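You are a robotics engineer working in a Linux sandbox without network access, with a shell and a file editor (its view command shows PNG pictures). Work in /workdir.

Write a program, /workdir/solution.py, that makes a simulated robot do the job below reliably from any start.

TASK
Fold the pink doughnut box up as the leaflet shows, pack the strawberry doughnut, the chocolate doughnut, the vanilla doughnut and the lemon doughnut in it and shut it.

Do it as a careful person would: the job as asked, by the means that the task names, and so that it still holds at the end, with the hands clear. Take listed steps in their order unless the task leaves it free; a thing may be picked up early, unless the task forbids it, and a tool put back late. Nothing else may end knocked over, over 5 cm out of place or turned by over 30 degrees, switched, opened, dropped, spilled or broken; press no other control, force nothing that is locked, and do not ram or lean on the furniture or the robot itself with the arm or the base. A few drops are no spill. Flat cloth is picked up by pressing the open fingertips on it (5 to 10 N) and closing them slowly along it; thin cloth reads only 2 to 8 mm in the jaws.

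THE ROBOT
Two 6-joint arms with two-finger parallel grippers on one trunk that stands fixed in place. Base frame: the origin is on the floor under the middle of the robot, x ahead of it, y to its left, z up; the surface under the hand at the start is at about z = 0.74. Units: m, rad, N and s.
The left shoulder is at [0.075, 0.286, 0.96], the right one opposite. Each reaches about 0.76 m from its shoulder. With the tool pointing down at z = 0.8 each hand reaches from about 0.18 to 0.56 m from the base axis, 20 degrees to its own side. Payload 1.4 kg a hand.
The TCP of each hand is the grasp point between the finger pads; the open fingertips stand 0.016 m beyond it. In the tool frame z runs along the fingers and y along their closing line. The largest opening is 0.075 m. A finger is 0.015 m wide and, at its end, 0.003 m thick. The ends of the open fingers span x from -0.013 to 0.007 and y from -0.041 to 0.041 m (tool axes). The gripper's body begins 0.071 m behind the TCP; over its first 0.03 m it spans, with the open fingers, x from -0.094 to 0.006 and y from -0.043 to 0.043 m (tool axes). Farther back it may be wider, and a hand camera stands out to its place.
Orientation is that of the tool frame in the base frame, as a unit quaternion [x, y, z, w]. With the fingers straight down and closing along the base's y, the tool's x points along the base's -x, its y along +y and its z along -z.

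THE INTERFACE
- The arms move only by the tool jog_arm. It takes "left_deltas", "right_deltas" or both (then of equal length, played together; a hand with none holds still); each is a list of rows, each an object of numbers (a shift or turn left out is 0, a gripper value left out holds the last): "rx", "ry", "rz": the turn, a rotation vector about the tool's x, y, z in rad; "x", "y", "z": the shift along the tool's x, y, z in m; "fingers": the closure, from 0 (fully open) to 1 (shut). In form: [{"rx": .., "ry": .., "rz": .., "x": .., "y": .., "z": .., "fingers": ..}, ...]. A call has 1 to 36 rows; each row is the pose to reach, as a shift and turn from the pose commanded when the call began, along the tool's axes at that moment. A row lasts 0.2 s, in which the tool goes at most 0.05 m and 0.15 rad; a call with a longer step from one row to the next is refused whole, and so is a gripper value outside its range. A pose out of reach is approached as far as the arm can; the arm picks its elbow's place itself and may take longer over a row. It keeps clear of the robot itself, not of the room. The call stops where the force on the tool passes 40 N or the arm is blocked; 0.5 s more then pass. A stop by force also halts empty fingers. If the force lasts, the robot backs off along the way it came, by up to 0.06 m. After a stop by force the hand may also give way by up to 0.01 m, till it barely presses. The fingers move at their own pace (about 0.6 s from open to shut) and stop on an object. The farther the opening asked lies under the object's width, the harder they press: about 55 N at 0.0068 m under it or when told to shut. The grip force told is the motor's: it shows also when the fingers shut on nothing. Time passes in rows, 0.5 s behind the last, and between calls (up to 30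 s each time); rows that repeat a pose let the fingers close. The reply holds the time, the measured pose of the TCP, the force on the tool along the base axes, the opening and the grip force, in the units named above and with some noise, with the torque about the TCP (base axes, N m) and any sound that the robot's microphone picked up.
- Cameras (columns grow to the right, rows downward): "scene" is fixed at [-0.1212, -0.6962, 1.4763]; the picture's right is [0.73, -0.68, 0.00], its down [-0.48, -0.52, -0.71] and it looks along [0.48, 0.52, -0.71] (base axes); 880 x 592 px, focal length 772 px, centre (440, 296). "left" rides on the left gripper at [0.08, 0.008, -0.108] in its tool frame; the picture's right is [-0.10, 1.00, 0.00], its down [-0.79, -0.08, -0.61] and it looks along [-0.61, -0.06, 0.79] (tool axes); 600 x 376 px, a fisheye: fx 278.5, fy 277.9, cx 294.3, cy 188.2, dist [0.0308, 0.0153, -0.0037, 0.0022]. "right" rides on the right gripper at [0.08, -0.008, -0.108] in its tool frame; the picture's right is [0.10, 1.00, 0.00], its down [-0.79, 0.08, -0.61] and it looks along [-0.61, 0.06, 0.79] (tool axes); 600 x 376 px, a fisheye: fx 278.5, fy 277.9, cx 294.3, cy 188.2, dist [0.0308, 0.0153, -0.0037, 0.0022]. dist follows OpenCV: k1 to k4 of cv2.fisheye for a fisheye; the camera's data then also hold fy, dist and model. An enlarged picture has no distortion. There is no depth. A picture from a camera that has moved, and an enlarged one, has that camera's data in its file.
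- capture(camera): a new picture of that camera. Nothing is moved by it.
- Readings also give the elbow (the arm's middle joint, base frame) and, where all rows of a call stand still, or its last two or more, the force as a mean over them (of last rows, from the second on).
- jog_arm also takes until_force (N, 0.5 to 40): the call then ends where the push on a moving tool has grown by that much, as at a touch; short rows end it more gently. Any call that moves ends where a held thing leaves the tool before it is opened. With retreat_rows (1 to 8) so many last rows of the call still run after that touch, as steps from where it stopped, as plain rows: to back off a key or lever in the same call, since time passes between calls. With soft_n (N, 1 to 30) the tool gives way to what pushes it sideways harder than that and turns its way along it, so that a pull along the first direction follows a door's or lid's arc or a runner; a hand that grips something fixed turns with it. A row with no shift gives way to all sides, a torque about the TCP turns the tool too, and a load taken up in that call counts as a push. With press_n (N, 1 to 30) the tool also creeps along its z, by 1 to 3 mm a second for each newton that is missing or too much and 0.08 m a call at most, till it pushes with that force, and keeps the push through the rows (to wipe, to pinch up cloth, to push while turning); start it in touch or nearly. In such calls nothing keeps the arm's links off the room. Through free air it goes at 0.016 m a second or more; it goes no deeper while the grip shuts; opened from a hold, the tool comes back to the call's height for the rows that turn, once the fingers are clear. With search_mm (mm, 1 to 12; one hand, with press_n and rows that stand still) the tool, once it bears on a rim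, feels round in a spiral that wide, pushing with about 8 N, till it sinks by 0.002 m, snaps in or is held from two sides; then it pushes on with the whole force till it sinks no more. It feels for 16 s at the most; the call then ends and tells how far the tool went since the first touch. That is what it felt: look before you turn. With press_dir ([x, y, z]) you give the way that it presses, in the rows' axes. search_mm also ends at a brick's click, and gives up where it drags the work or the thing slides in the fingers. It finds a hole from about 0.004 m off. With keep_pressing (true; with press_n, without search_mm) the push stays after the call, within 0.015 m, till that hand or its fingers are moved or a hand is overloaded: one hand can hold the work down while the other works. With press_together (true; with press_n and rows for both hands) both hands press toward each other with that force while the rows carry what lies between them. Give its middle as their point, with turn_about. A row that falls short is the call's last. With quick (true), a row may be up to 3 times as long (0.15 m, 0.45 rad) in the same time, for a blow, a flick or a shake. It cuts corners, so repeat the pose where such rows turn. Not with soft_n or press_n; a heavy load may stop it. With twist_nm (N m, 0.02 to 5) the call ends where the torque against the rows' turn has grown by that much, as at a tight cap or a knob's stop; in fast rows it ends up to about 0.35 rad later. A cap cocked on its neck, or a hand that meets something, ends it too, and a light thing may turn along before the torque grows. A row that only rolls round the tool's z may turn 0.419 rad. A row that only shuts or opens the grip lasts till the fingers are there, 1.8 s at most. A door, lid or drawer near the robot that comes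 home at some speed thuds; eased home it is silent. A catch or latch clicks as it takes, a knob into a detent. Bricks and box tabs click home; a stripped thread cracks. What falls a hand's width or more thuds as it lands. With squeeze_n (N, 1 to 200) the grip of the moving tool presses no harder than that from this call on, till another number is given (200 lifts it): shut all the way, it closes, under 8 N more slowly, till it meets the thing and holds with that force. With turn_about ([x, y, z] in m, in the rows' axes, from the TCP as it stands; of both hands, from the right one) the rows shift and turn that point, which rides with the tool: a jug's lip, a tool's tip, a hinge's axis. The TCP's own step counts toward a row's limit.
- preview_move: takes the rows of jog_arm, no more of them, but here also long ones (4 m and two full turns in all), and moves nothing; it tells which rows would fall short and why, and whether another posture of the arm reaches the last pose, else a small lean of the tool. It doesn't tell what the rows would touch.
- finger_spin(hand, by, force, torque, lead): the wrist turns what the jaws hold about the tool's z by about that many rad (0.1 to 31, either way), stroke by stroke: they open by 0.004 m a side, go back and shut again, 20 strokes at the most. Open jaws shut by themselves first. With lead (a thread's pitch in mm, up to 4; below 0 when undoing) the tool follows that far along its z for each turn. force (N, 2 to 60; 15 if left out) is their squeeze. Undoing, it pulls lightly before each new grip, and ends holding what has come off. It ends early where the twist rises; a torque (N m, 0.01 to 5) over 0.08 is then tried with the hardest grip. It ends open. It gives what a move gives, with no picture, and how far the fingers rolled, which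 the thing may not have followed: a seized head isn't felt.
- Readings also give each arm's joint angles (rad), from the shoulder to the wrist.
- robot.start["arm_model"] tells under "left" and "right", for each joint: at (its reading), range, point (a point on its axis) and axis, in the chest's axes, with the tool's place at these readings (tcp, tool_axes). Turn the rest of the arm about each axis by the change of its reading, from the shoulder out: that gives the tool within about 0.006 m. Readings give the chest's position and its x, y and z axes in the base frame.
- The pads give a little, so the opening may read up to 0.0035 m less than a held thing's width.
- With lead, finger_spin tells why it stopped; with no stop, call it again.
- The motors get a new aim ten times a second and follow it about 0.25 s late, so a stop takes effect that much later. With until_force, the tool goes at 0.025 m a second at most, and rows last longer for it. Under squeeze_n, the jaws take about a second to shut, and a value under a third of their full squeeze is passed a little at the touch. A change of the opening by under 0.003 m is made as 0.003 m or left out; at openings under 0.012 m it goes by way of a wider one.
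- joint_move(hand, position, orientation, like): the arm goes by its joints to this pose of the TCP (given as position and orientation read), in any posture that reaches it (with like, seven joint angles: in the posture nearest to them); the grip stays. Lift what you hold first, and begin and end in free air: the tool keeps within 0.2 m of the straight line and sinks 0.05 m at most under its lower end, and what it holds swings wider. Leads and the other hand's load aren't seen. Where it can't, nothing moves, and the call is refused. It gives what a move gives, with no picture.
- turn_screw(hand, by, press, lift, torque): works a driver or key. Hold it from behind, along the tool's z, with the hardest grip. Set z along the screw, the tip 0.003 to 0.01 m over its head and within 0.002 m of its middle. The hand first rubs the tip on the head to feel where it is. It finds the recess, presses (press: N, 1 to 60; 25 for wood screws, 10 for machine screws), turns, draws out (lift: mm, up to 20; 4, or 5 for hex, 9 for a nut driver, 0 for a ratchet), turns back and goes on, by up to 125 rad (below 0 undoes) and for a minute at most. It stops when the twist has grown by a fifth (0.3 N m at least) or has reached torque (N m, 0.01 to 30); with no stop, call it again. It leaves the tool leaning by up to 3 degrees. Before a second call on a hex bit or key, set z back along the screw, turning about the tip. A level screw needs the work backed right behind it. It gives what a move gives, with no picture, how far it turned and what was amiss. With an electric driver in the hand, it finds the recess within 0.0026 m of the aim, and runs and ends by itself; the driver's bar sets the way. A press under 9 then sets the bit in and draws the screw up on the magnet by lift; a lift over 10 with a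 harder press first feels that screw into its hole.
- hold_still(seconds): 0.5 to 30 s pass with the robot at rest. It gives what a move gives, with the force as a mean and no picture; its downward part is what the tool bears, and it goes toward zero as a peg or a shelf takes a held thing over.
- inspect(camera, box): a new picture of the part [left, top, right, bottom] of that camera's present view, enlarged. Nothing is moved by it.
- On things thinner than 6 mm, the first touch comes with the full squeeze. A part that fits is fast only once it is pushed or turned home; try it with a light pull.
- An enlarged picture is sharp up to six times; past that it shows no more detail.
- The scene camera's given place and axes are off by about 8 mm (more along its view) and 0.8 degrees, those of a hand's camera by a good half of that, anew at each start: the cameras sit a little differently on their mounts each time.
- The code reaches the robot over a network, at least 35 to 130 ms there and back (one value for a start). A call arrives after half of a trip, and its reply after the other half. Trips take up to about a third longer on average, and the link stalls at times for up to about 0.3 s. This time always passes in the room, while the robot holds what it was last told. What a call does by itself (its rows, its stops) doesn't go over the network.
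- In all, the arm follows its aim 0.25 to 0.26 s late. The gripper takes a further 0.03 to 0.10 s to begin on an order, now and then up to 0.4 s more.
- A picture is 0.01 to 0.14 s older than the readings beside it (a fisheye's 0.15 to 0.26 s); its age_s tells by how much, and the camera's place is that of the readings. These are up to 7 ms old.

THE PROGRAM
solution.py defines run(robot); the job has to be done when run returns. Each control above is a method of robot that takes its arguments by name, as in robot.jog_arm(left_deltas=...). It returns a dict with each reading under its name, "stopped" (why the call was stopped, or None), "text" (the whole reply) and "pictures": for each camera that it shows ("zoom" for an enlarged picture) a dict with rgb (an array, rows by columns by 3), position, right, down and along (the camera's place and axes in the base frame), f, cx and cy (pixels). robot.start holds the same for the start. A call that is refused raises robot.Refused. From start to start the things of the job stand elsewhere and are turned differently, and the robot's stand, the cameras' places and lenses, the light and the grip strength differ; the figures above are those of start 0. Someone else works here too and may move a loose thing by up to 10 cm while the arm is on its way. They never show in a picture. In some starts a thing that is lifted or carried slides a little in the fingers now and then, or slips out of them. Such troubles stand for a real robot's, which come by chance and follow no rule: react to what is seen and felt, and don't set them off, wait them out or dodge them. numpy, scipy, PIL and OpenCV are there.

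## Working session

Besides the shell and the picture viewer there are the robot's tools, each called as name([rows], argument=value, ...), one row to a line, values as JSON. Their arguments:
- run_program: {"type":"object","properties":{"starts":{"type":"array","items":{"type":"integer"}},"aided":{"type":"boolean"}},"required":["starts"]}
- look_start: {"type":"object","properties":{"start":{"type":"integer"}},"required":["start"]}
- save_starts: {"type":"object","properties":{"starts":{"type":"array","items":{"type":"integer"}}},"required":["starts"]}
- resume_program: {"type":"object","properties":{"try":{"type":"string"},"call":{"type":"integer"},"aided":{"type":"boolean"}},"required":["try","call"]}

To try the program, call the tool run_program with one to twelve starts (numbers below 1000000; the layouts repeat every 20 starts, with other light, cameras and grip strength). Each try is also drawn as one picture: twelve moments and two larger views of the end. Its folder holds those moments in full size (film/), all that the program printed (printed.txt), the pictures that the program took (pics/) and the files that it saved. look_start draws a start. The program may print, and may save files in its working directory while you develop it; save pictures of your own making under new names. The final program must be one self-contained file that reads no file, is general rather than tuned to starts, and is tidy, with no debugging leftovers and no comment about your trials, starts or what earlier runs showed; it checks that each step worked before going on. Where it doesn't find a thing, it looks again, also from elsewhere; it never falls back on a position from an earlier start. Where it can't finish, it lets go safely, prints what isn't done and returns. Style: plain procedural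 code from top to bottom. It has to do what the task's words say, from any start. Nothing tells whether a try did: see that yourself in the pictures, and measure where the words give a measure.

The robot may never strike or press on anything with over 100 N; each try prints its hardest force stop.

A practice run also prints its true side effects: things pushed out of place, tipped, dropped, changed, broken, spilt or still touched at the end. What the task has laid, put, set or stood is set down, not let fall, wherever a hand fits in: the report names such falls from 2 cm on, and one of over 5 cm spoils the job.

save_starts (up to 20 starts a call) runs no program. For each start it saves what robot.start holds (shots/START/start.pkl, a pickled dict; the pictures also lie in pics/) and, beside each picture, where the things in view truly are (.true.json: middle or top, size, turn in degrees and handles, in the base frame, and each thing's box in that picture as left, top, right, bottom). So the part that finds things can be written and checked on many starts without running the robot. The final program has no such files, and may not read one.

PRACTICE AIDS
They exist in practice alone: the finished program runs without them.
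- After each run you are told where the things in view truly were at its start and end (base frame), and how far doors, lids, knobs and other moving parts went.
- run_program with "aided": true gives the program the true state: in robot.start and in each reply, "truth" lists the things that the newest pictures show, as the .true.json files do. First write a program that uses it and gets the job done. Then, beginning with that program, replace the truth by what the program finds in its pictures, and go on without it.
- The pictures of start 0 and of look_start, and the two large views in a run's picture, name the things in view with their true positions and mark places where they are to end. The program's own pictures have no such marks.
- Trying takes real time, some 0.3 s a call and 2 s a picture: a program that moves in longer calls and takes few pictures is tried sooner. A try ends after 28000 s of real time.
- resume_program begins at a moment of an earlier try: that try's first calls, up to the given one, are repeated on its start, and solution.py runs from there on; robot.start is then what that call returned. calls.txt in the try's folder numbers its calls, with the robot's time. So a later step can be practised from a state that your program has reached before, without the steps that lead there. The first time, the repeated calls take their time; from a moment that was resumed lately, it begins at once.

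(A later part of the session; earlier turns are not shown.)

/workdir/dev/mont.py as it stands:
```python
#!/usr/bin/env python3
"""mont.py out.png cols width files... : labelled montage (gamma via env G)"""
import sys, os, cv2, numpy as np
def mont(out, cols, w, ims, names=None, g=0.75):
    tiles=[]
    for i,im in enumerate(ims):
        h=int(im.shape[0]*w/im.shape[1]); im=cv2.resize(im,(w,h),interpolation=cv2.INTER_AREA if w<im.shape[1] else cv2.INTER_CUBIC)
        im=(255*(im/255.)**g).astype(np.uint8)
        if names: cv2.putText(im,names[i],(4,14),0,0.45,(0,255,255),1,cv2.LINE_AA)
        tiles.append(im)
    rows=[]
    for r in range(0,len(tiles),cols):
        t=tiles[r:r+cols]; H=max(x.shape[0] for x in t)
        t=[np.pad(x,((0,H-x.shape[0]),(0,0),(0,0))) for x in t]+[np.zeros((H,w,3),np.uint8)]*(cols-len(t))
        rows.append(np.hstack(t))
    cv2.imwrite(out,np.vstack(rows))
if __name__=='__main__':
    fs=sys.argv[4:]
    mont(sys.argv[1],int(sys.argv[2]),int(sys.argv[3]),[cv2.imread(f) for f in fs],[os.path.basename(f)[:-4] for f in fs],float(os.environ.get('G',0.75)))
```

resume_program(try="048_start2", call=381, aided=true)

```text
start 2: the program ran to its end; ended at 890 s after 77 calls; force stops 2, the hardest at 56 N; side effects: none; picture: runs/049_start2/film.png
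truly, at the start (base frame, m): pink doughnut box middle [0.439, -0.141, 0.741], turned 176.0 degrees; strawberry doughnut middle [0.399, 0.247, 0.755], turned 175.0 degrees; pink doughnut box inside top [0.439, -0.143, 0.743], turned 176.0 degrees; chocolate doughnut middle [0.392, 0.162, 0.755], turned -114.0 degrees; vanilla doughnut middle [0.484, 0.241, 0.754], turned -44.0 degrees; lemon doughnut middle [0.477, 0.156, 0.755], turned 25.0 degrees; pink doughnut box right side middle [0.324, -0.133, 0.741], turned to 0.0 degrees (shut 90.0, open 0.0); doughnut tray middle [0.438, 0.201, 0.745], turned -94.0 degrees; pink doughnut box right front ear middle [0.333, -0.01, 0.741], turned to -0.0 degrees (shut 90.0, open 0.0); pink doughnut box right back ear middle [0.315, -0.252, 0.741], turned to 0.0 degrees (shut 90.0, open 0.0); pink doughnut box inner wall middle [0.452, 0.034, 0.741], turned to 0.0 degrees (shut 90.0, open 0.0); pink doughnut box front wall middle [0.448, -0.021, 0.741], turned to -0.0 degrees (shut 90.0, open 0.0); pink doughnut box wall top middle [0.45, 0.007, 0.741], turned to 0.0 degrees (shut 90.0, open 0.0); pink doughnut box back wall middle [0.43, -0.261, 0.741], turned to 0.0 degrees (shut 90.0, open 0.0); pink doughnut box left side middle [0.555, -0.149, 0.741], turned to 0.0 degrees (shut 90.0, open 0.0); pink doughnut box right lid wing middle [0.316, -0.372, 0.741], turned to 0.0 degrees (shut 90.0, open 0.0)
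truly, at the end (base frame, m): pink doughnut box middle [0.343, -0.155, 0.741], turned 170.0 degrees; strawberry doughnut middle [0.399, 0.247, 0.755], turned 175.0 degrees; pink doughnut box inside top [0.342, -0.157, 0.743], turned 170.0 degrees; chocolate doughnut middle [0.392, 0.162, 0.755], turned -114.0 degrees; vanilla doughnut middle [0.484, 0.241, 0.754], turned -44.0 degrees; lemon doughnut middle [0.477, 0.156, 0.755], turned 25.0 degrees; pink doughnut box wall top middle [0.358, -0.063, 0.79], turned to 74.4 degrees (shut 90.0, open 0.0); pink doughnut box front wall middle [0.359, -0.06, 0.766], turned to 89.6 degrees (shut 90.0, open 0.0); pink doughnut box inner wall middle [0.358, -0.067, 0.768], turned to 104.4 degrees (shut 90.0, open 0.0); pink doughnut box right front ear middle [0.296, -0.053, 0.766], turned to 89.6 degrees (shut 90.0, open 0.0); pink doughnut box left front ear middle [0.42, -0.074, 0.766], turned to 89.6 degrees (shut 90.0, open 0.0); doughnut tray middle [0.438, 0.201, 0.745], turned -94.0 degrees; pink doughnut box lid flap middle [0.288, -0.475, 0.785], turned to 88.7 degrees (shut 90.0, open 0.0); pink doughnut box right lid wing middle [0.217, -0.374, 0.774], turned to 89.9 degrees (shut 90.0, open 0.0); pink doughnut box lid middle [0.303, -0.388, 0.755], turned to 3.8 degrees (shut 90.0, open 0.0); pink doughnut box left lid wing middle [0.388, -0.403, 0.774], turned to 91.7 degrees (shut 90.0, open 0.0)
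truly, parts that move: pink doughnut box right side turns from 90 (shut) to 0 (open) degrees: 0 at the start, 0 to 88.8 on the way, 88.6 at the end; pink doughnut box right front ear turns from 90 (shut) to 0 (open) degrees: -0 at the start, -0 to 90.8 on the way, 89.6 at the end; pink doughnut box right back ear turns from 90 (shut) to 0 (open) degrees: 0 at the start, 0 to 89.8 on the way, 89.1 at the end; pink doughnut box inner wall turns from 90 (shut) to 0 (open) degrees: 0 at the start, 0 to 104.4 on the way, 104.4 at the end; pink doughnut box front wall turns from 90 (shut) to 0 (open) degrees: -0 at the start, -0 to 90.6 on the way, 89.6 at the end; pink doughnut box wall top turns from 90 (shut) to 0 (open) degrees: 0 at the start, 0 to 79.6 on the way, 74.4 at the end; pink doughnut box back wall turns from 90 (shut) to 0 (open) degrees: 0 at the start, 0 to 40.1 on the way, 3 at the end; pink doughnut box left side turns from 90 (shut) to 0 (open) degrees: 0 at the start, 0 to 88.8 on the way, 88.6 at the end
3.8   23.6]
TEXT ["rightm can: row 1 (row 1: the arm would meet the robot's body; short by 0.04 m and 0.105 rad)"]
789 level [90.2, '?', 21.2, 80.6] [-0.6  1.7] 0
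[  -0.3 -284.    23.4]
TEXT ["rightm can: row 1 (row 1: the arm would meet the robot's body; short by 0.041 m and 0.105 rad)"]
796 up [90.3, '?', 21.2, 80.6] [-0.6  1.7] 0
[  -0.3 -283.7   23.5] [0. 0. 0.]
TEXT ["rightm can: row 1 (row 1: the arm would meet the robot's body; short by 0.038 m and 0.087 rad)"]
797 rest [90.3, '?', 21.2, 80.6] [-0.6  1.7] 0
805 lid back  near lid 0.89 184/202 inner 100/103 back 18/18 [ 350.  -148.1] -9.2 ([0.344, -0.143], -9.0)
812 let go [89.6, 75.6, 103.3, 88.7, 17.8, '?'] [-6.   4.1] 0
ALERTS ['786 short', '787 short', '790 short', '797 short']
CALLS 812.0
815 stop near 0.92 top 77/76 inner 100/103 [ 346.7 -147.3] -9.0 ([0.344, -0.144], -9.0)
821 lid back  near 0.87 175/187 inner 100/103 lid 20/21 [ 348.6 -147.6] -9.2 ([0.344, -0.144], -9.0)
830 behind ['?', 53.5, 96.7, 89.9, 91.7] [-2.6  8.6] 0 stopped in row 8 (right hand): the force on the tool passed its limit at 50 N (the readings are from after the stop); the commanded pose is now the measured one
[  16.6 -307.2   65.5] [-27.6 105.6  -1.8]
832 up ['?', 50.8, 90.3, 89.9, 91.7] [ 6.4 32.6] 0 stopped in row 4 (right hand): the force on the tool passed its limit at 56 N (the readings are from after the stop); the commanded pose is now the measured one
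[  32.2 -264.3   73.4] [-25.3 128.1  -0.9] [0. 0. 0.]
gone -0.15945807800012055
834 125 ['?', 28.6, 126.2, 89.9, 91.7] [ 5.4 52.6] 0
[  23.  -306.7   38.7]
836 138 ['?', 21.0, 132.6, 89.9, 91.7] [ 5.4 52.6] 0
[  10.1 -297.    32.8]
837 150 ['?', 0.8, 137.2, 89.9, 91.7] [ 0.4 38.6] 0
[  -5.4 -273.8   21.6]
839 162 ['?', 0.0, 152.5, 89.9, 91.7] [ 1.4 34.6] 0
[ -16.5 -264.6   17.6]
847 lid flap back search lid 0.32 4/15 flap 82/150 inner 100/104 lid 74/-0 back 88/4 [ 348.6 -147.6] -9.2 ([0.348, -0.128], -9.0)
865 tucked [7.0, 4.2, 88.8, 89.9, 91.7] [-4.6 -4.4] 7
[ 0.4 83.3 57.3] [ 0.5 -1.9 -0.9]
867 in [7.0, 4.0, 88.8, 89.9, 91.7] [-4.6 -5.4] 7
[ -17.9 -262.4   14.2]
876 down [3.2, 4.1, 88.7, 89.9, 91.7] [-4.6 -4.4] 1
[ -16.9 -270.9   19.5]
882 free [3.0, 3.8, 88.7, 89.9, 91.7] [-5.6 -7.4] 0
889 end [89.6, 74.4, 104.4, 88.6, '?', 3.8, 88.7] [-5.6 -7.4] 0
ALERTS ['786 short', '787 short', '790 short', '797 short', '830 stopped in row 8 (right hand): the force on the tool passed its limit ', '832 stopped in row 4 (right hand): the force on the tool passed its limit ']
```

```bash
cd /workdir; head -12 runs/049_start2/printed.txt | cut -c1-220; ls runs/049_start2/film runs/049_start2/pics/*.png | tr '\n' ' ' | sed 's/runs.049_start2.pics.//g'; F=runs/049_start2/film; P=runs/049_start2/pics; python3 dev/mont.py /tmp/m.png 3 560 $(ls $P/*zoom.png | head -3) $F/02* $F/04* $F/06*
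```

```text
resumed at 768.0 768.0
770 lid back  near 0.91 188/190 inner 100/103 lid 20/21 [ 364.9 -144.7] 9.2 ([0.361, -0.141], 9.0)
775 lid back  near 0.88 167/178 inner 100/103 lid 21/21 [ 348.7 -146.4] -8.6 ([0.344, -0.143], -9.0)
781 behind near 0.88 167/178 inner 100/103 [ 344.6 -144.7] -8.9 ([0.344, -0.142], -9.0)
784 tipped [89.7, '?', 21.2, 80.6] [-0.6  3.7] 8
TEXT ["rightm can: row 3 (row 3: the arm would meet the robot's body; short by 0.023 m and 0.105 rad)"]
786 under [89.7, '?', 21.2, 80.6] [-0.6  3.7] 8
[  -0.9 -283.8   23.6]
TEXT ["rightm can: row 1 (row 1: the arm would meet the robot's body; short by 0.04 m and 0.105 rad)"]
789 level [90.2, '?', 21.2, 80.6] [-0.6  1.7] 0
[  -0.3 -284.    23.4]
TEXT ["rightm can: row 1 (row 1: the arm would meet the robot's body; short by 0.041 m and 0.105 rad)"]
443_right.png 446_right.png 448_right.png 450_scene.png 453_scene.png 456_scene.png 459_scene.png 460_zoom.png 462_scene.png 466_right.png 468_scene.png 470_left.png 474_right.png 477_scene.png 479_scene.png 480_zoom.png 482_scene.png 484_scene.png 486_scene.png 488_scene.png 489_zoom.png 493_left.png 499_scene.png 500_left.png 502_scene.png 503_left.png 507_scene.png 508_left.png 509_zoom.png 512_scene.png 513_left.png 517_scene.png 518_zoom.png  runs/049_start2/film: 00_511s.png 01_568s.png 02_686s.png 03_763s.png 04_786s.png 05_796s.png 06_830s.png 07_834s.png 08_838s.png 09_865s.png 10_883s.png 11_890s.png 
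```

View /tmp/m.png

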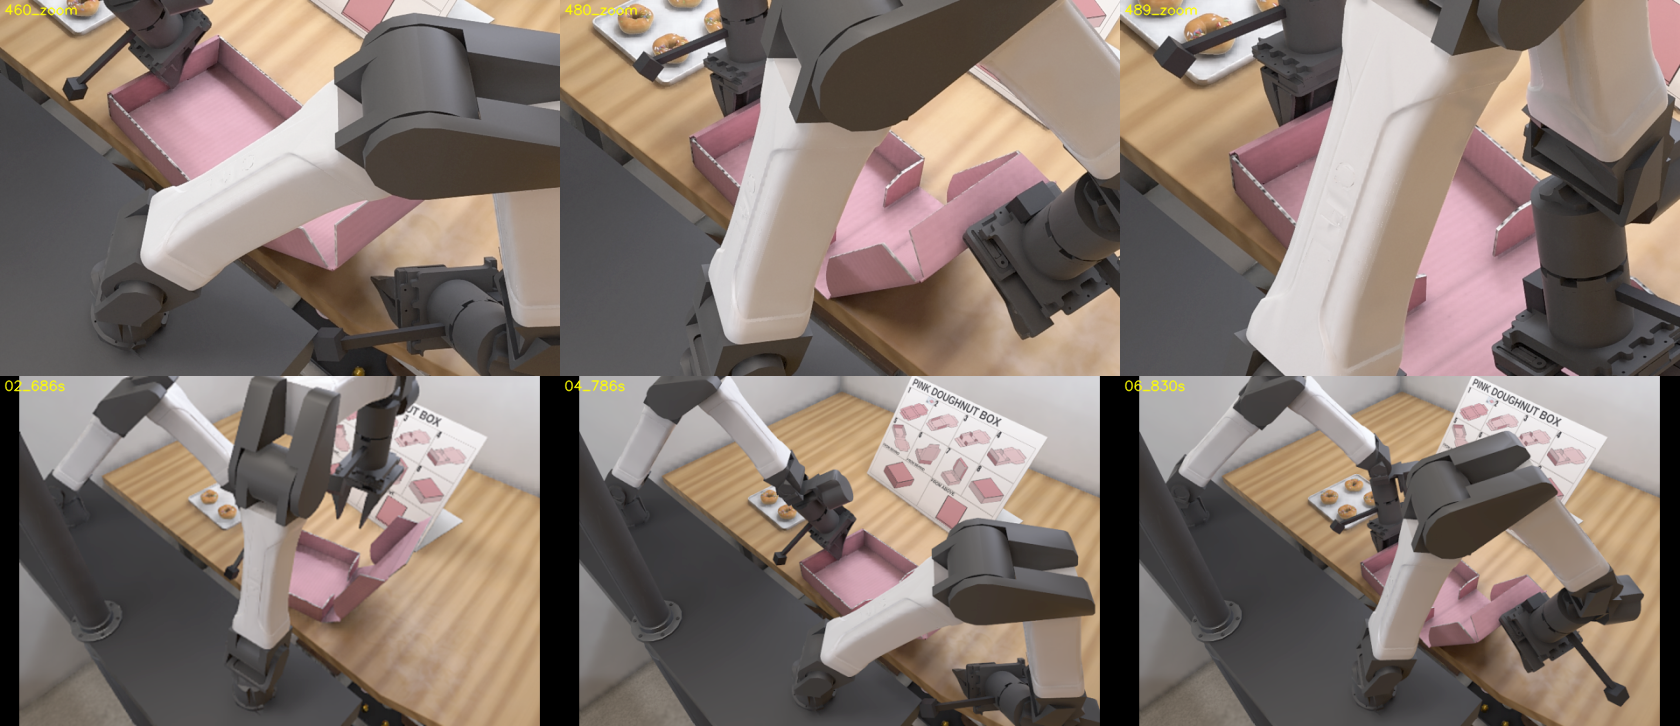

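```bash
cd /workdir && ls src dev runs | tr '\n' ' ' && wc -l src/*.py
```

```text
dev: cal1.py cal2.pkl cal2.py cal3.py cal4.py cal5.py cal6.py dbg.py exp1.py exp10.py exp11.py exp12.py exp13.py exp14.py exp15.py exp16.py exp17.py exp18.py exp19.py exp2.py exp20.py exp21.py exp22.py exp23.py exp24.py exp25.py exp26.py exp27.py exp28.py exp29.py exp3.py exp30.py exp31.py exp32.py exp4.py exp5.py exp6.py exp7.py exp8.py exp9.py exp_cal.py fit0.py geo.py geom0.py kin0.py mont.py off.py pinch.py plate.py rect.py showlog.py stiff.py t3.py t_fit.py t_kin.py tips.py  runs: 002_start0 003_start0 004_start2 005_start2 006_start0 007_start2 008_start2 009_start2 010_start2 011_start2 012_start2 013_start2 014_start2 015_start2 016_start2 017_start2 018_start2 019_start2 020_start2 021_start2 022_start2 023_start2 024_start2 025_start2 026_start2 027_start2 028_start2 029_start2 030_start2 031_start2 032_start2 033_start2 034_start2 035_start2 036_start2 037_start2 038_start2 039_start2 040_start2 041_start2 042_start2 043_start2 044_start2 045_start2 046_start2 047_start2 048_start2 049_start2  src: a_kin.py b_box.py c_model.py d_see.py e_move.py f_fold.py g_ears.py h_front.py i_lid.py k_shut.py   164 src/a_kin.py
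   53 src/b_box.py
  130 src/c_model.py
  310 src/d_see.py
  218 src/e_move.py
  178 src/f_fold.py
   55 src/g_ears.py
   99 src/h_front.py
  176 src/i_lid.py
   83 src/k_shut.py
 1466 total
```

```bash
cd /workdir && cat src/a_kin.py src/b_box.py src/c_model.py
```

```text
import re
from itertools import product

import cv2
import numpy as np
from scipy.optimize import lsq_linear
from scipy.spatial.transform import Rotation

HANDS = ("left", "right")
TABLE = 0.74
UP = np.array([0.0, 0.0, 1.0])


# ---------------------------------------------------------------- frames

def unit(v):
    v = np.asarray(v, float)
    return v / np.linalg.norm(v)


def turn(axis, angle):
    return cv2.Rodrigues(unit(axis) * angle)[0]


def frame(R=np.eye(3), p=(0, 0, 0)):
    T = np.eye(4)
    T[:3, :3], T[:3, 3] = R, p
    return T


def shifted(T, shift):
    return frame(p=shift) @ T


def inverse(T):
    return frame(T[:3, :3].T, -T[:3, :3].T @ T[:3, 3])


def apply(T, points):
    return np.asarray(points, float) @ T[:3, :3].T + T[:3, 3]


def twist(v):
    """The frame of a small motion: shift v[:3] and rotation vector v[3:]."""
    return frame(cv2.Rodrigues(np.array(v[3:], float))[0], v[:3])


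def untwist(T):
    return np.r_[T[:3, 3], Rotation.from_matrix(T[:3, :3]).as_rotvec()]


def swing(point, axis, angle):
    """The motion that turns about a line."""
    R = turn(axis, angle)
    return frame(R, np.asarray(point) - R @ point)


def on_table(x, y, yaw):
    return frame(turn(UP, yaw), (x, y, TABLE))


# ---------------------------------------------------------------- the arms' kinematics

ARM_BASE = {"left": np.array([0.06, 0.3, 0.96]), "right": np.array([0.06, -0.3, 0.96])}
SHOULDER, UPPER_ARM, WRIST = 0.02, 0.264, 0.074
FOREARM, FOREARM_BEND = np.hypot(0.245, 0.06), np.arctan2(0.06, 0.245)
WRIST_TO_TCP = np.array([0.044, 0.0, 0.1663])
JOINT_LOW = np.array([-2.5, -1.52, 0.5, -1.52, -1.52, -2.04])
JOINT_HIGH = np.array([2.5, 2.04, 3.04, 1.52, 1.52, 2.04])
TIP = 0.016
STAND_CORNER = np.array([0.15, 0.893])


def joints_read(reply, hand):
    """The six joint angles, counted alike for both arms."""
    q = reply[hand + "_joint angles"]
    s = 1.0 if hand == "left" else -1.0
    return np.array([-s * q[0], q[1], q[3], q[4], s * (q[5] - np.pi / 2), s * q[6]])


def arm_chain(hand, q):
    """The tool's frame, and a point on each joint's axis with that axis."""
    out = np.array([np.cos(q[0]), np.sin(q[0]), 0.0])
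    side = np.array([-out[1], out[0], 0.0])
    lean = (q[1], q[1] + q[2] - FOREARM_BEND, q[1] + q[2] + q[3])
    points = [ARM_BASE[hand], ARM_BASE[hand] + SHOULDER * out]
    for length, angle in zip((UPPER_ARM, FOREARM, WRIST), lean):
        points.append(points[-1] + length * (np.sin(angle) * out + np.cos(angle) * UP))
    link = np.sin(lean[2]) * out + np.cos(lean[2]) * UP
    across = np.cross(link, side)
    z = np.cos(q[4]) * link + np.sin(q[4]) * side
    y = np.cos(q[4]) * side - np.sin(q[4]) * link
    x = -np.cos(q[5]) * across - np.sin(q[5]) * y
    R = np.column_stack([x, np.cross(z, x), z])
    axes = np.array([UP, side, side, side, across, -z])
    return frame(R, points[-1] + R @ WRIST_TO_TCP), np.array(points + points[-1:]), axes


def forward(hand, q):
    return arm_chain(hand, q)[0]


def backward(hand, T):
    """The joint angles of a tool frame, and the room left to the nearest limit (below 0: out of reach)."""
    R = T[:3, :3]
    w = T[:3, 3] - R @ WRIST_TO_TCP - ARM_BASE[hand]
    q1 = np.arctan2(w[1], w[0])
    out = np.array([np.cos(q1), np.sin(q1), 0.0])
    side = np.array([-out[1], out[0], 0.0])
    q5 = np.arcsin(np.clip(R[:, 2] @ side, -1, 1))
    lean = np.arctan2(R[:, 2] @ out, R[2, 2]) % (2 * np.pi)
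    link = np.sin(lean) * out + np.cos(lean) * UP
    y = np.cos(q5) * side - np.sin(q5) * link
    across = -np.cos(lean) * out + np.sin(lean) * UP
    q6 = np.arctan2(-R[:, 0] @ y, -R[:, 0] @ across)
    r, h = (w - WRIST * link) @ out - SHOULDER, w[2] - WRIST * link[2]
    cosine = (r * r + h * h - UPPER_ARM ** 2 - FOREARM ** 2) / (2 * UPPER_ARM * FOREARM)
    bend = np.arccos(np.clip(cosine, -1, 1))
    q2 = np.arctan2(r, h) - np.arctan2(FOREARM * np.sin(bend), UPPER_ARM + FOREARM * np.cos(bend))
    q3 = bend + FOREARM_BEND
    q = np.array([q1, q2, q3, lean - q2 - q3, q5, q6])
    return q, room_at(q) - 3.0 * max(0.0, cosine - 1)


def room_at(q):
    """How far these joint angles are from the nearest limit."""
    return min(np.min(q - JOINT_LOW), np.min(JOINT_HIGH - q))


def tip_of(T):
    return apply(T, (0, 0, TIP))


def distance_to_link(points, a, b):
    share = np.clip((points - a) @ (b - a) / np.sum((b - a) ** 2), 0, 1)
    return np.linalg.norm(points - a - np.outer(share, b - a), axis=1)


def at_ease(hand, T):
    """Whether the arm reaches a frame with room to spare, the hand clear of its upper arm, its foot and the stand."""
    q, room = backward(hand, T)
    if room < 0.07:
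        return False
    joints = arm_chain(hand, q)[1]
    points = apply(T, [(0.08, 0, -0.108), *product((-0.094, 0.006), (-0.043, 0.043), (-0.071, -0.1))])
    camera = np.arange(len(points)) == 0
    return bool(np.all(distance_to_link(points, joints[1], joints[2]) > 0.092)
                and np.all(distance_to_link(points, joints[0] - 0.1 * UP, joints[0]) > 0.092 + 0.023 * camera)
                and np.all(np.linalg.norm(np.maximum(points[:, ::2] - STAND_CORNER, 0), axis=1) > 0.03 + 0.01 * camera))


def joints_for(hand, T, margin=0.05):
    """Joint angles that put the fingertips where this frame has them, turned as near to it as the limits allow."""
    q, room = backward(hand, T)
    if room >= margin:
        return q
    low, high = JOINT_LOW + margin, JOINT_HIGH - margin
    q = np.clip(q, low, high)
    for _ in range(8):
        F, points, axes = arm_chain(hand, q)
        J = np.c_[np.cross(axes, tip_of(F) - points), 0.02 * axes].T
        miss = np.r_[tip_of(T) - tip_of(F), 0.02 * untwist(T @ inverse(F))[3:]]
        q = q + lsq_linear(J, miss, (np.maximum(low - q, -0.3), np.minimum(high - q, 0.3)), method="bvls").x
    return q


# ---------------------------------------------------------------- the blank
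# Box frame: origin on the table under the floor's middle, y to the front wall, x to the far side.

CARD = 0.003


def make_panels():
    """Each panel: its parent, a point on its crease, the way out from the crease, its flat outline."""
    def mirrored(half):
        return half + [(-x, y) for x, y in half[::-1]]

    table = {
        "floor": (None, (0, 0), (0, 1), mirrored([(91.5, -96.5), (91.5, 96.5)])),
        "front": ("floor", (0, 96.5), (0, 1), mirrored([(90.5, 96.5), (92.3, 101), (92.3, 144.6)])),
        "top": ("front", (0, 144.6), (0, 1), mirrored([(88.3, 144.6), (88.3, 151.3)])),
        "inner": ("top", (0, 151.3), (0, 1), mirrored([(88.4, 151.3), (85.4, 196.2)])),
        "back": ("floor", (0, -96.5), (0, -1), mirrored([(90.8, -144.5), (90.8, -96.5)])),
        "lid": ("back", (0, -144.5), (0, -1), mirrored([(87.3, -326.6), (87.3, -144.5)])),
        "flap": ("lid", (0, -326.6), (0, -1), mirrored([(70.5, -365.8), (81.8, -326.6)])),
    }
    for name, s in (("near", -1), ("far", 1)):
        for part, parent, point, way, outline in (
                ("side", "floor", (91.5, 0), (1, 0), [(91.5, -93.1), (138.9, -93.1), (138.9, 93.1), (91.5, 93.1)]),
                ("front ear", name + " side", (116, 93.1), (0, 1),
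                 [(94.4, 93.1), (137, 93.1), (137, 132.5), (127.1, 152.1), (94.4, 152.1)]),
                ("back ear", name + " side", (116, -93.1), (0, -1),
                 [(94.4, -147.7), (127.2, -147.7), (137, -128), (137, -93.1), (94.4, -93.1)]),
                ("wing", "lid", (87.3, -235), (1, 0),
                 [(87.3, -319.3), (126.6, -303.7), (126.6, -193.5), (118.6, -178), (111.1, -166.2), (102.9, -157.4),
                  (94.4, -151.5), (87.3, -150.2)])):
            table[name + " " + part] = (parent, (s * point[0], point[1]), (s * way[0], way[1]),
                                        [(s * x, y) for x, y in outline][::s])
    return {name: {"parent": parent, "point": np.r_[np.array(point) / 1000, CARD / 2], "way": np.r_[way, 0.0],
                   "axis": np.cross(np.r_[way, 0.0], UP), "outline": np.array(outline, float) / 1000}
            for name, (parent, point, way, outline) in table.items()}


PANELS = make_panels()
TABS = [np.array([(s * 67.6, 196.2), (s * 65.9, 199.1), (s * 34.5, 199.1), (s * 32.8, 196.2)][::s]) / 1000
        for s in (-1, 1)]
PIECES = [(name, panel["outline"]) for name, panel in PANELS.items()] + [("inner", tab) for tab in TABS]
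SLOTS = [np.array([(s * 31.9, 87.8), (s * 68.5, 87.8), (s * 68.5, 92), (s * 31.9, 92)][::s]) / 1000 for s in (-1, 1)]


def panel_frames(angles):
    """For each panel the motion from its flat place to its folded one, in the box frame."""
    frames = {"floor": np.eye(4)}
    for name, panel in PANELS.items():
        if panel["parent"]:
            frames[name] = frames[panel["parent"]] @ swing(panel["point"], panel["axis"], angles.get(name, 0.0))
    return frames


# ---------------------------------------------------------------- what is known of the arms, cameras and box
# One estimate with its covariance holds each arm's errors, the cameras' mounts, the box's place and its creases.

CREASES = [name for name in PANELS if name != "floor"]
ARM_AT = {"left": 0, "right": 30}
SCENE_AT, BOX_AT, CREASE_AT = 60, 66, 69
# For each joint: zero error, camera mount, sag under load, play under load, play against the motor.
ARM_GUESS = np.r_[np.zeros(12), 0, 1.5, 0.3, 6, 5, 5, 0, 0, 0, 2, 1.5, 3, -3, -1.2, 0, -0.5, -1, -1] / 1000
ARM_DOUBT = np.r_[10, 30, 30, 40, 40, 40, 3, 3, 5, 8, 8, 8, 0.1, 1, 1.5, 4, 6, 6,
                  0.1, 0.1, 0.1, 1.5, 1.5, 3, 1.5, 0.7, 0.7, 0.7, 1, 1] / 1000
STIFFNESS = np.array([80.0, 80.0, 80.0, 40.0, 10.0, 10.0])


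def camera_frame(picture):
    U, _, V = np.linalg.svd(np.column_stack([picture["right"], picture["down"], picture["along"]]))
    return frame(U @ V, picture["position"])


def tool_read(reply, hand):
    return frame(Rotation.from_quat(reply[hand + "_orientation"]).as_matrix(), reply[hand + "_position"])


def new_state(robot):
    start = robot.start
    doubt = np.r_[ARM_DOUBT, ARM_DOUBT, 0.007, 0.007, 0.012, [0.012] * 3, 0.1, 0.1, 0.5, [0.002] * len(CREASES)]
    S = {"robot": robot, "x": np.r_[ARM_GUESS, ARM_GUESS, np.zeros(9 + len(CREASES))], "P": np.diag(doubt ** 2),
         "q": {}, "aim": {}, "width": {}, "mount": {}, "drag": {}, "way": {}, "push": {}, "astray": set(),
         "clicks": 0}
    note_readings(S, start)
    S["aimed width"] = dict(S["width"])
    for hand in HANDS:
        S["aim"][hand] = S["q"][hand].copy()
        S["mount"][hand] = inverse(tool_read(start, hand)) @ camera_frame(start["pictures"][hand])
        S["drag"][hand] = np.array([np.zeros(6), np.ones(6)])
        S["way"][hand], S["push"][hand] = np.zeros(6), np.zeros(3)
    return S


def note_readings(S, reply):
    S["reply"] = reply
    for hand in HANDS:
        q = joints_read(reply, hand)
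        T, points, axes = arm_chain(hand, q)
        J = np.c_[np.cross(axes, T[:3, 3] - points) / 0.0002, axes / 0.0015].T
        miss = np.r_[(reply[hand + "_position"] - T[:3, 3]) / 0.0002,
                     untwist(tool_read(reply, hand) @ inverse(T))[3:] / 0.0015]
        S["q"][hand] = q + np.linalg.solve(J.T @ J + np.eye(6) / 0.0015 ** 2, J.T @ miss)
        S["width"][hand] = reply[hand + "_grip_width"]


def push_torques(hand, q, push):
    """The torques about the joints of a push: a force at the fingertips' middle, and maybe a torque."""
    T, points, axes = arm_chain(hand, q)
    torque = push[3:] if len(push) > 3 else 0.0
    return np.sum(axes * (np.cross(tip_of(T) - points, push[:3]) + torque), axis=1)


def weight_torques(hand, q):
    T, points, axes = arm_chain(hand, q)
    centres = np.array([(points[1] + points[2]) / 2, (points[2] + points[3]) / 2, 0.3 * points[3] + 0.7 * points[4],
                        apply(T, (-0.044, 0, -0.16)), apply(T, (-0.04, 0, -0.085))])
    weights = 9.81 * np.array([1.2, 1.0, 0.45, 0.4, 0.55])
    arms = np.einsum("jk,jlk->jl", axes, np.cross(centres[None] - points[:, None], -UP))
    return np.sum(arms * weights * (np.arange(2, 7)[None] > np.arange(6)[:, None]), axis=1)


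def joint_errors(errors, load, lead):
    """How far the links lie from the motors' readings, under this load and with the aim leading by so much."""
    return (errors[:6] + errors[12:18] * load + errors[18:24] * np.tanh(load / 0.05)
            + errors[24:30] * np.tanh(lead / 0.005))


def arm_errors(S, hand):
    return S["x"][ARM_AT[hand]:ARM_AT[hand] + 30]


def load_and_lead(S, hand):
    """The torques on the joints, and how far the aims lead beyond what the hand's push takes."""
    q = S["q"][hand]
    torques = push_torques(hand, q, S["push"][hand])
    return weight_torques(hand, q) - torques, S["aim"][hand] - q - torques / STIFFNESS


def true_joints(S, hand):
    return S["q"][hand] + joint_errors(arm_errors(S, hand), *load_and_lead(S, hand))


def true_tool(S, hand):
    return forward(hand, true_joints(S, hand))


def box_frame(S):
    return on_table(*S["x"][BOX_AT:BOX_AT + 3])


def crease_angles(S):
    return dict(zip(CREASES, S["x"][CREASE_AT:]))


def expect(S, index, value, doubt):
    """Replace what is known of one number by a guess."""
    S["x"][index] = value
    S["P"][index, :] = S["P"][:, index] = 0.0
    S["P"][index, index] = doubt ** 2


def expect_crease(S, name, degrees, doubt):
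    expect(S, CREASE_AT + CREASES.index(name), np.radians(degrees), np.radians(doubt))


def box_may_have_moved(S, shift):
    for k, doubt in enumerate((shift, shift, 6 * shift)):
        S["P"][BOX_AT + k, BOX_AT + k] += doubt ** 2


def crease_frame(S, name, degrees=0.0):
    """The frame of a panel when folded so far: origin on its crease, x out along it, z off its inner face."""
    panel = PANELS[name]
    flat = frame(np.column_stack([panel["way"], -panel["axis"], UP]), panel["point"])
    return box_frame(S) @ panel_frames(crease_angles(S))[panel["parent"]] @ flat @ folded(degrees)


def folded(degrees):
    return frame(turn((0, -1, 0), np.radians(degrees)))


def degrees_of(S, name):
    return np.degrees(crease_angles(S)[name])
```

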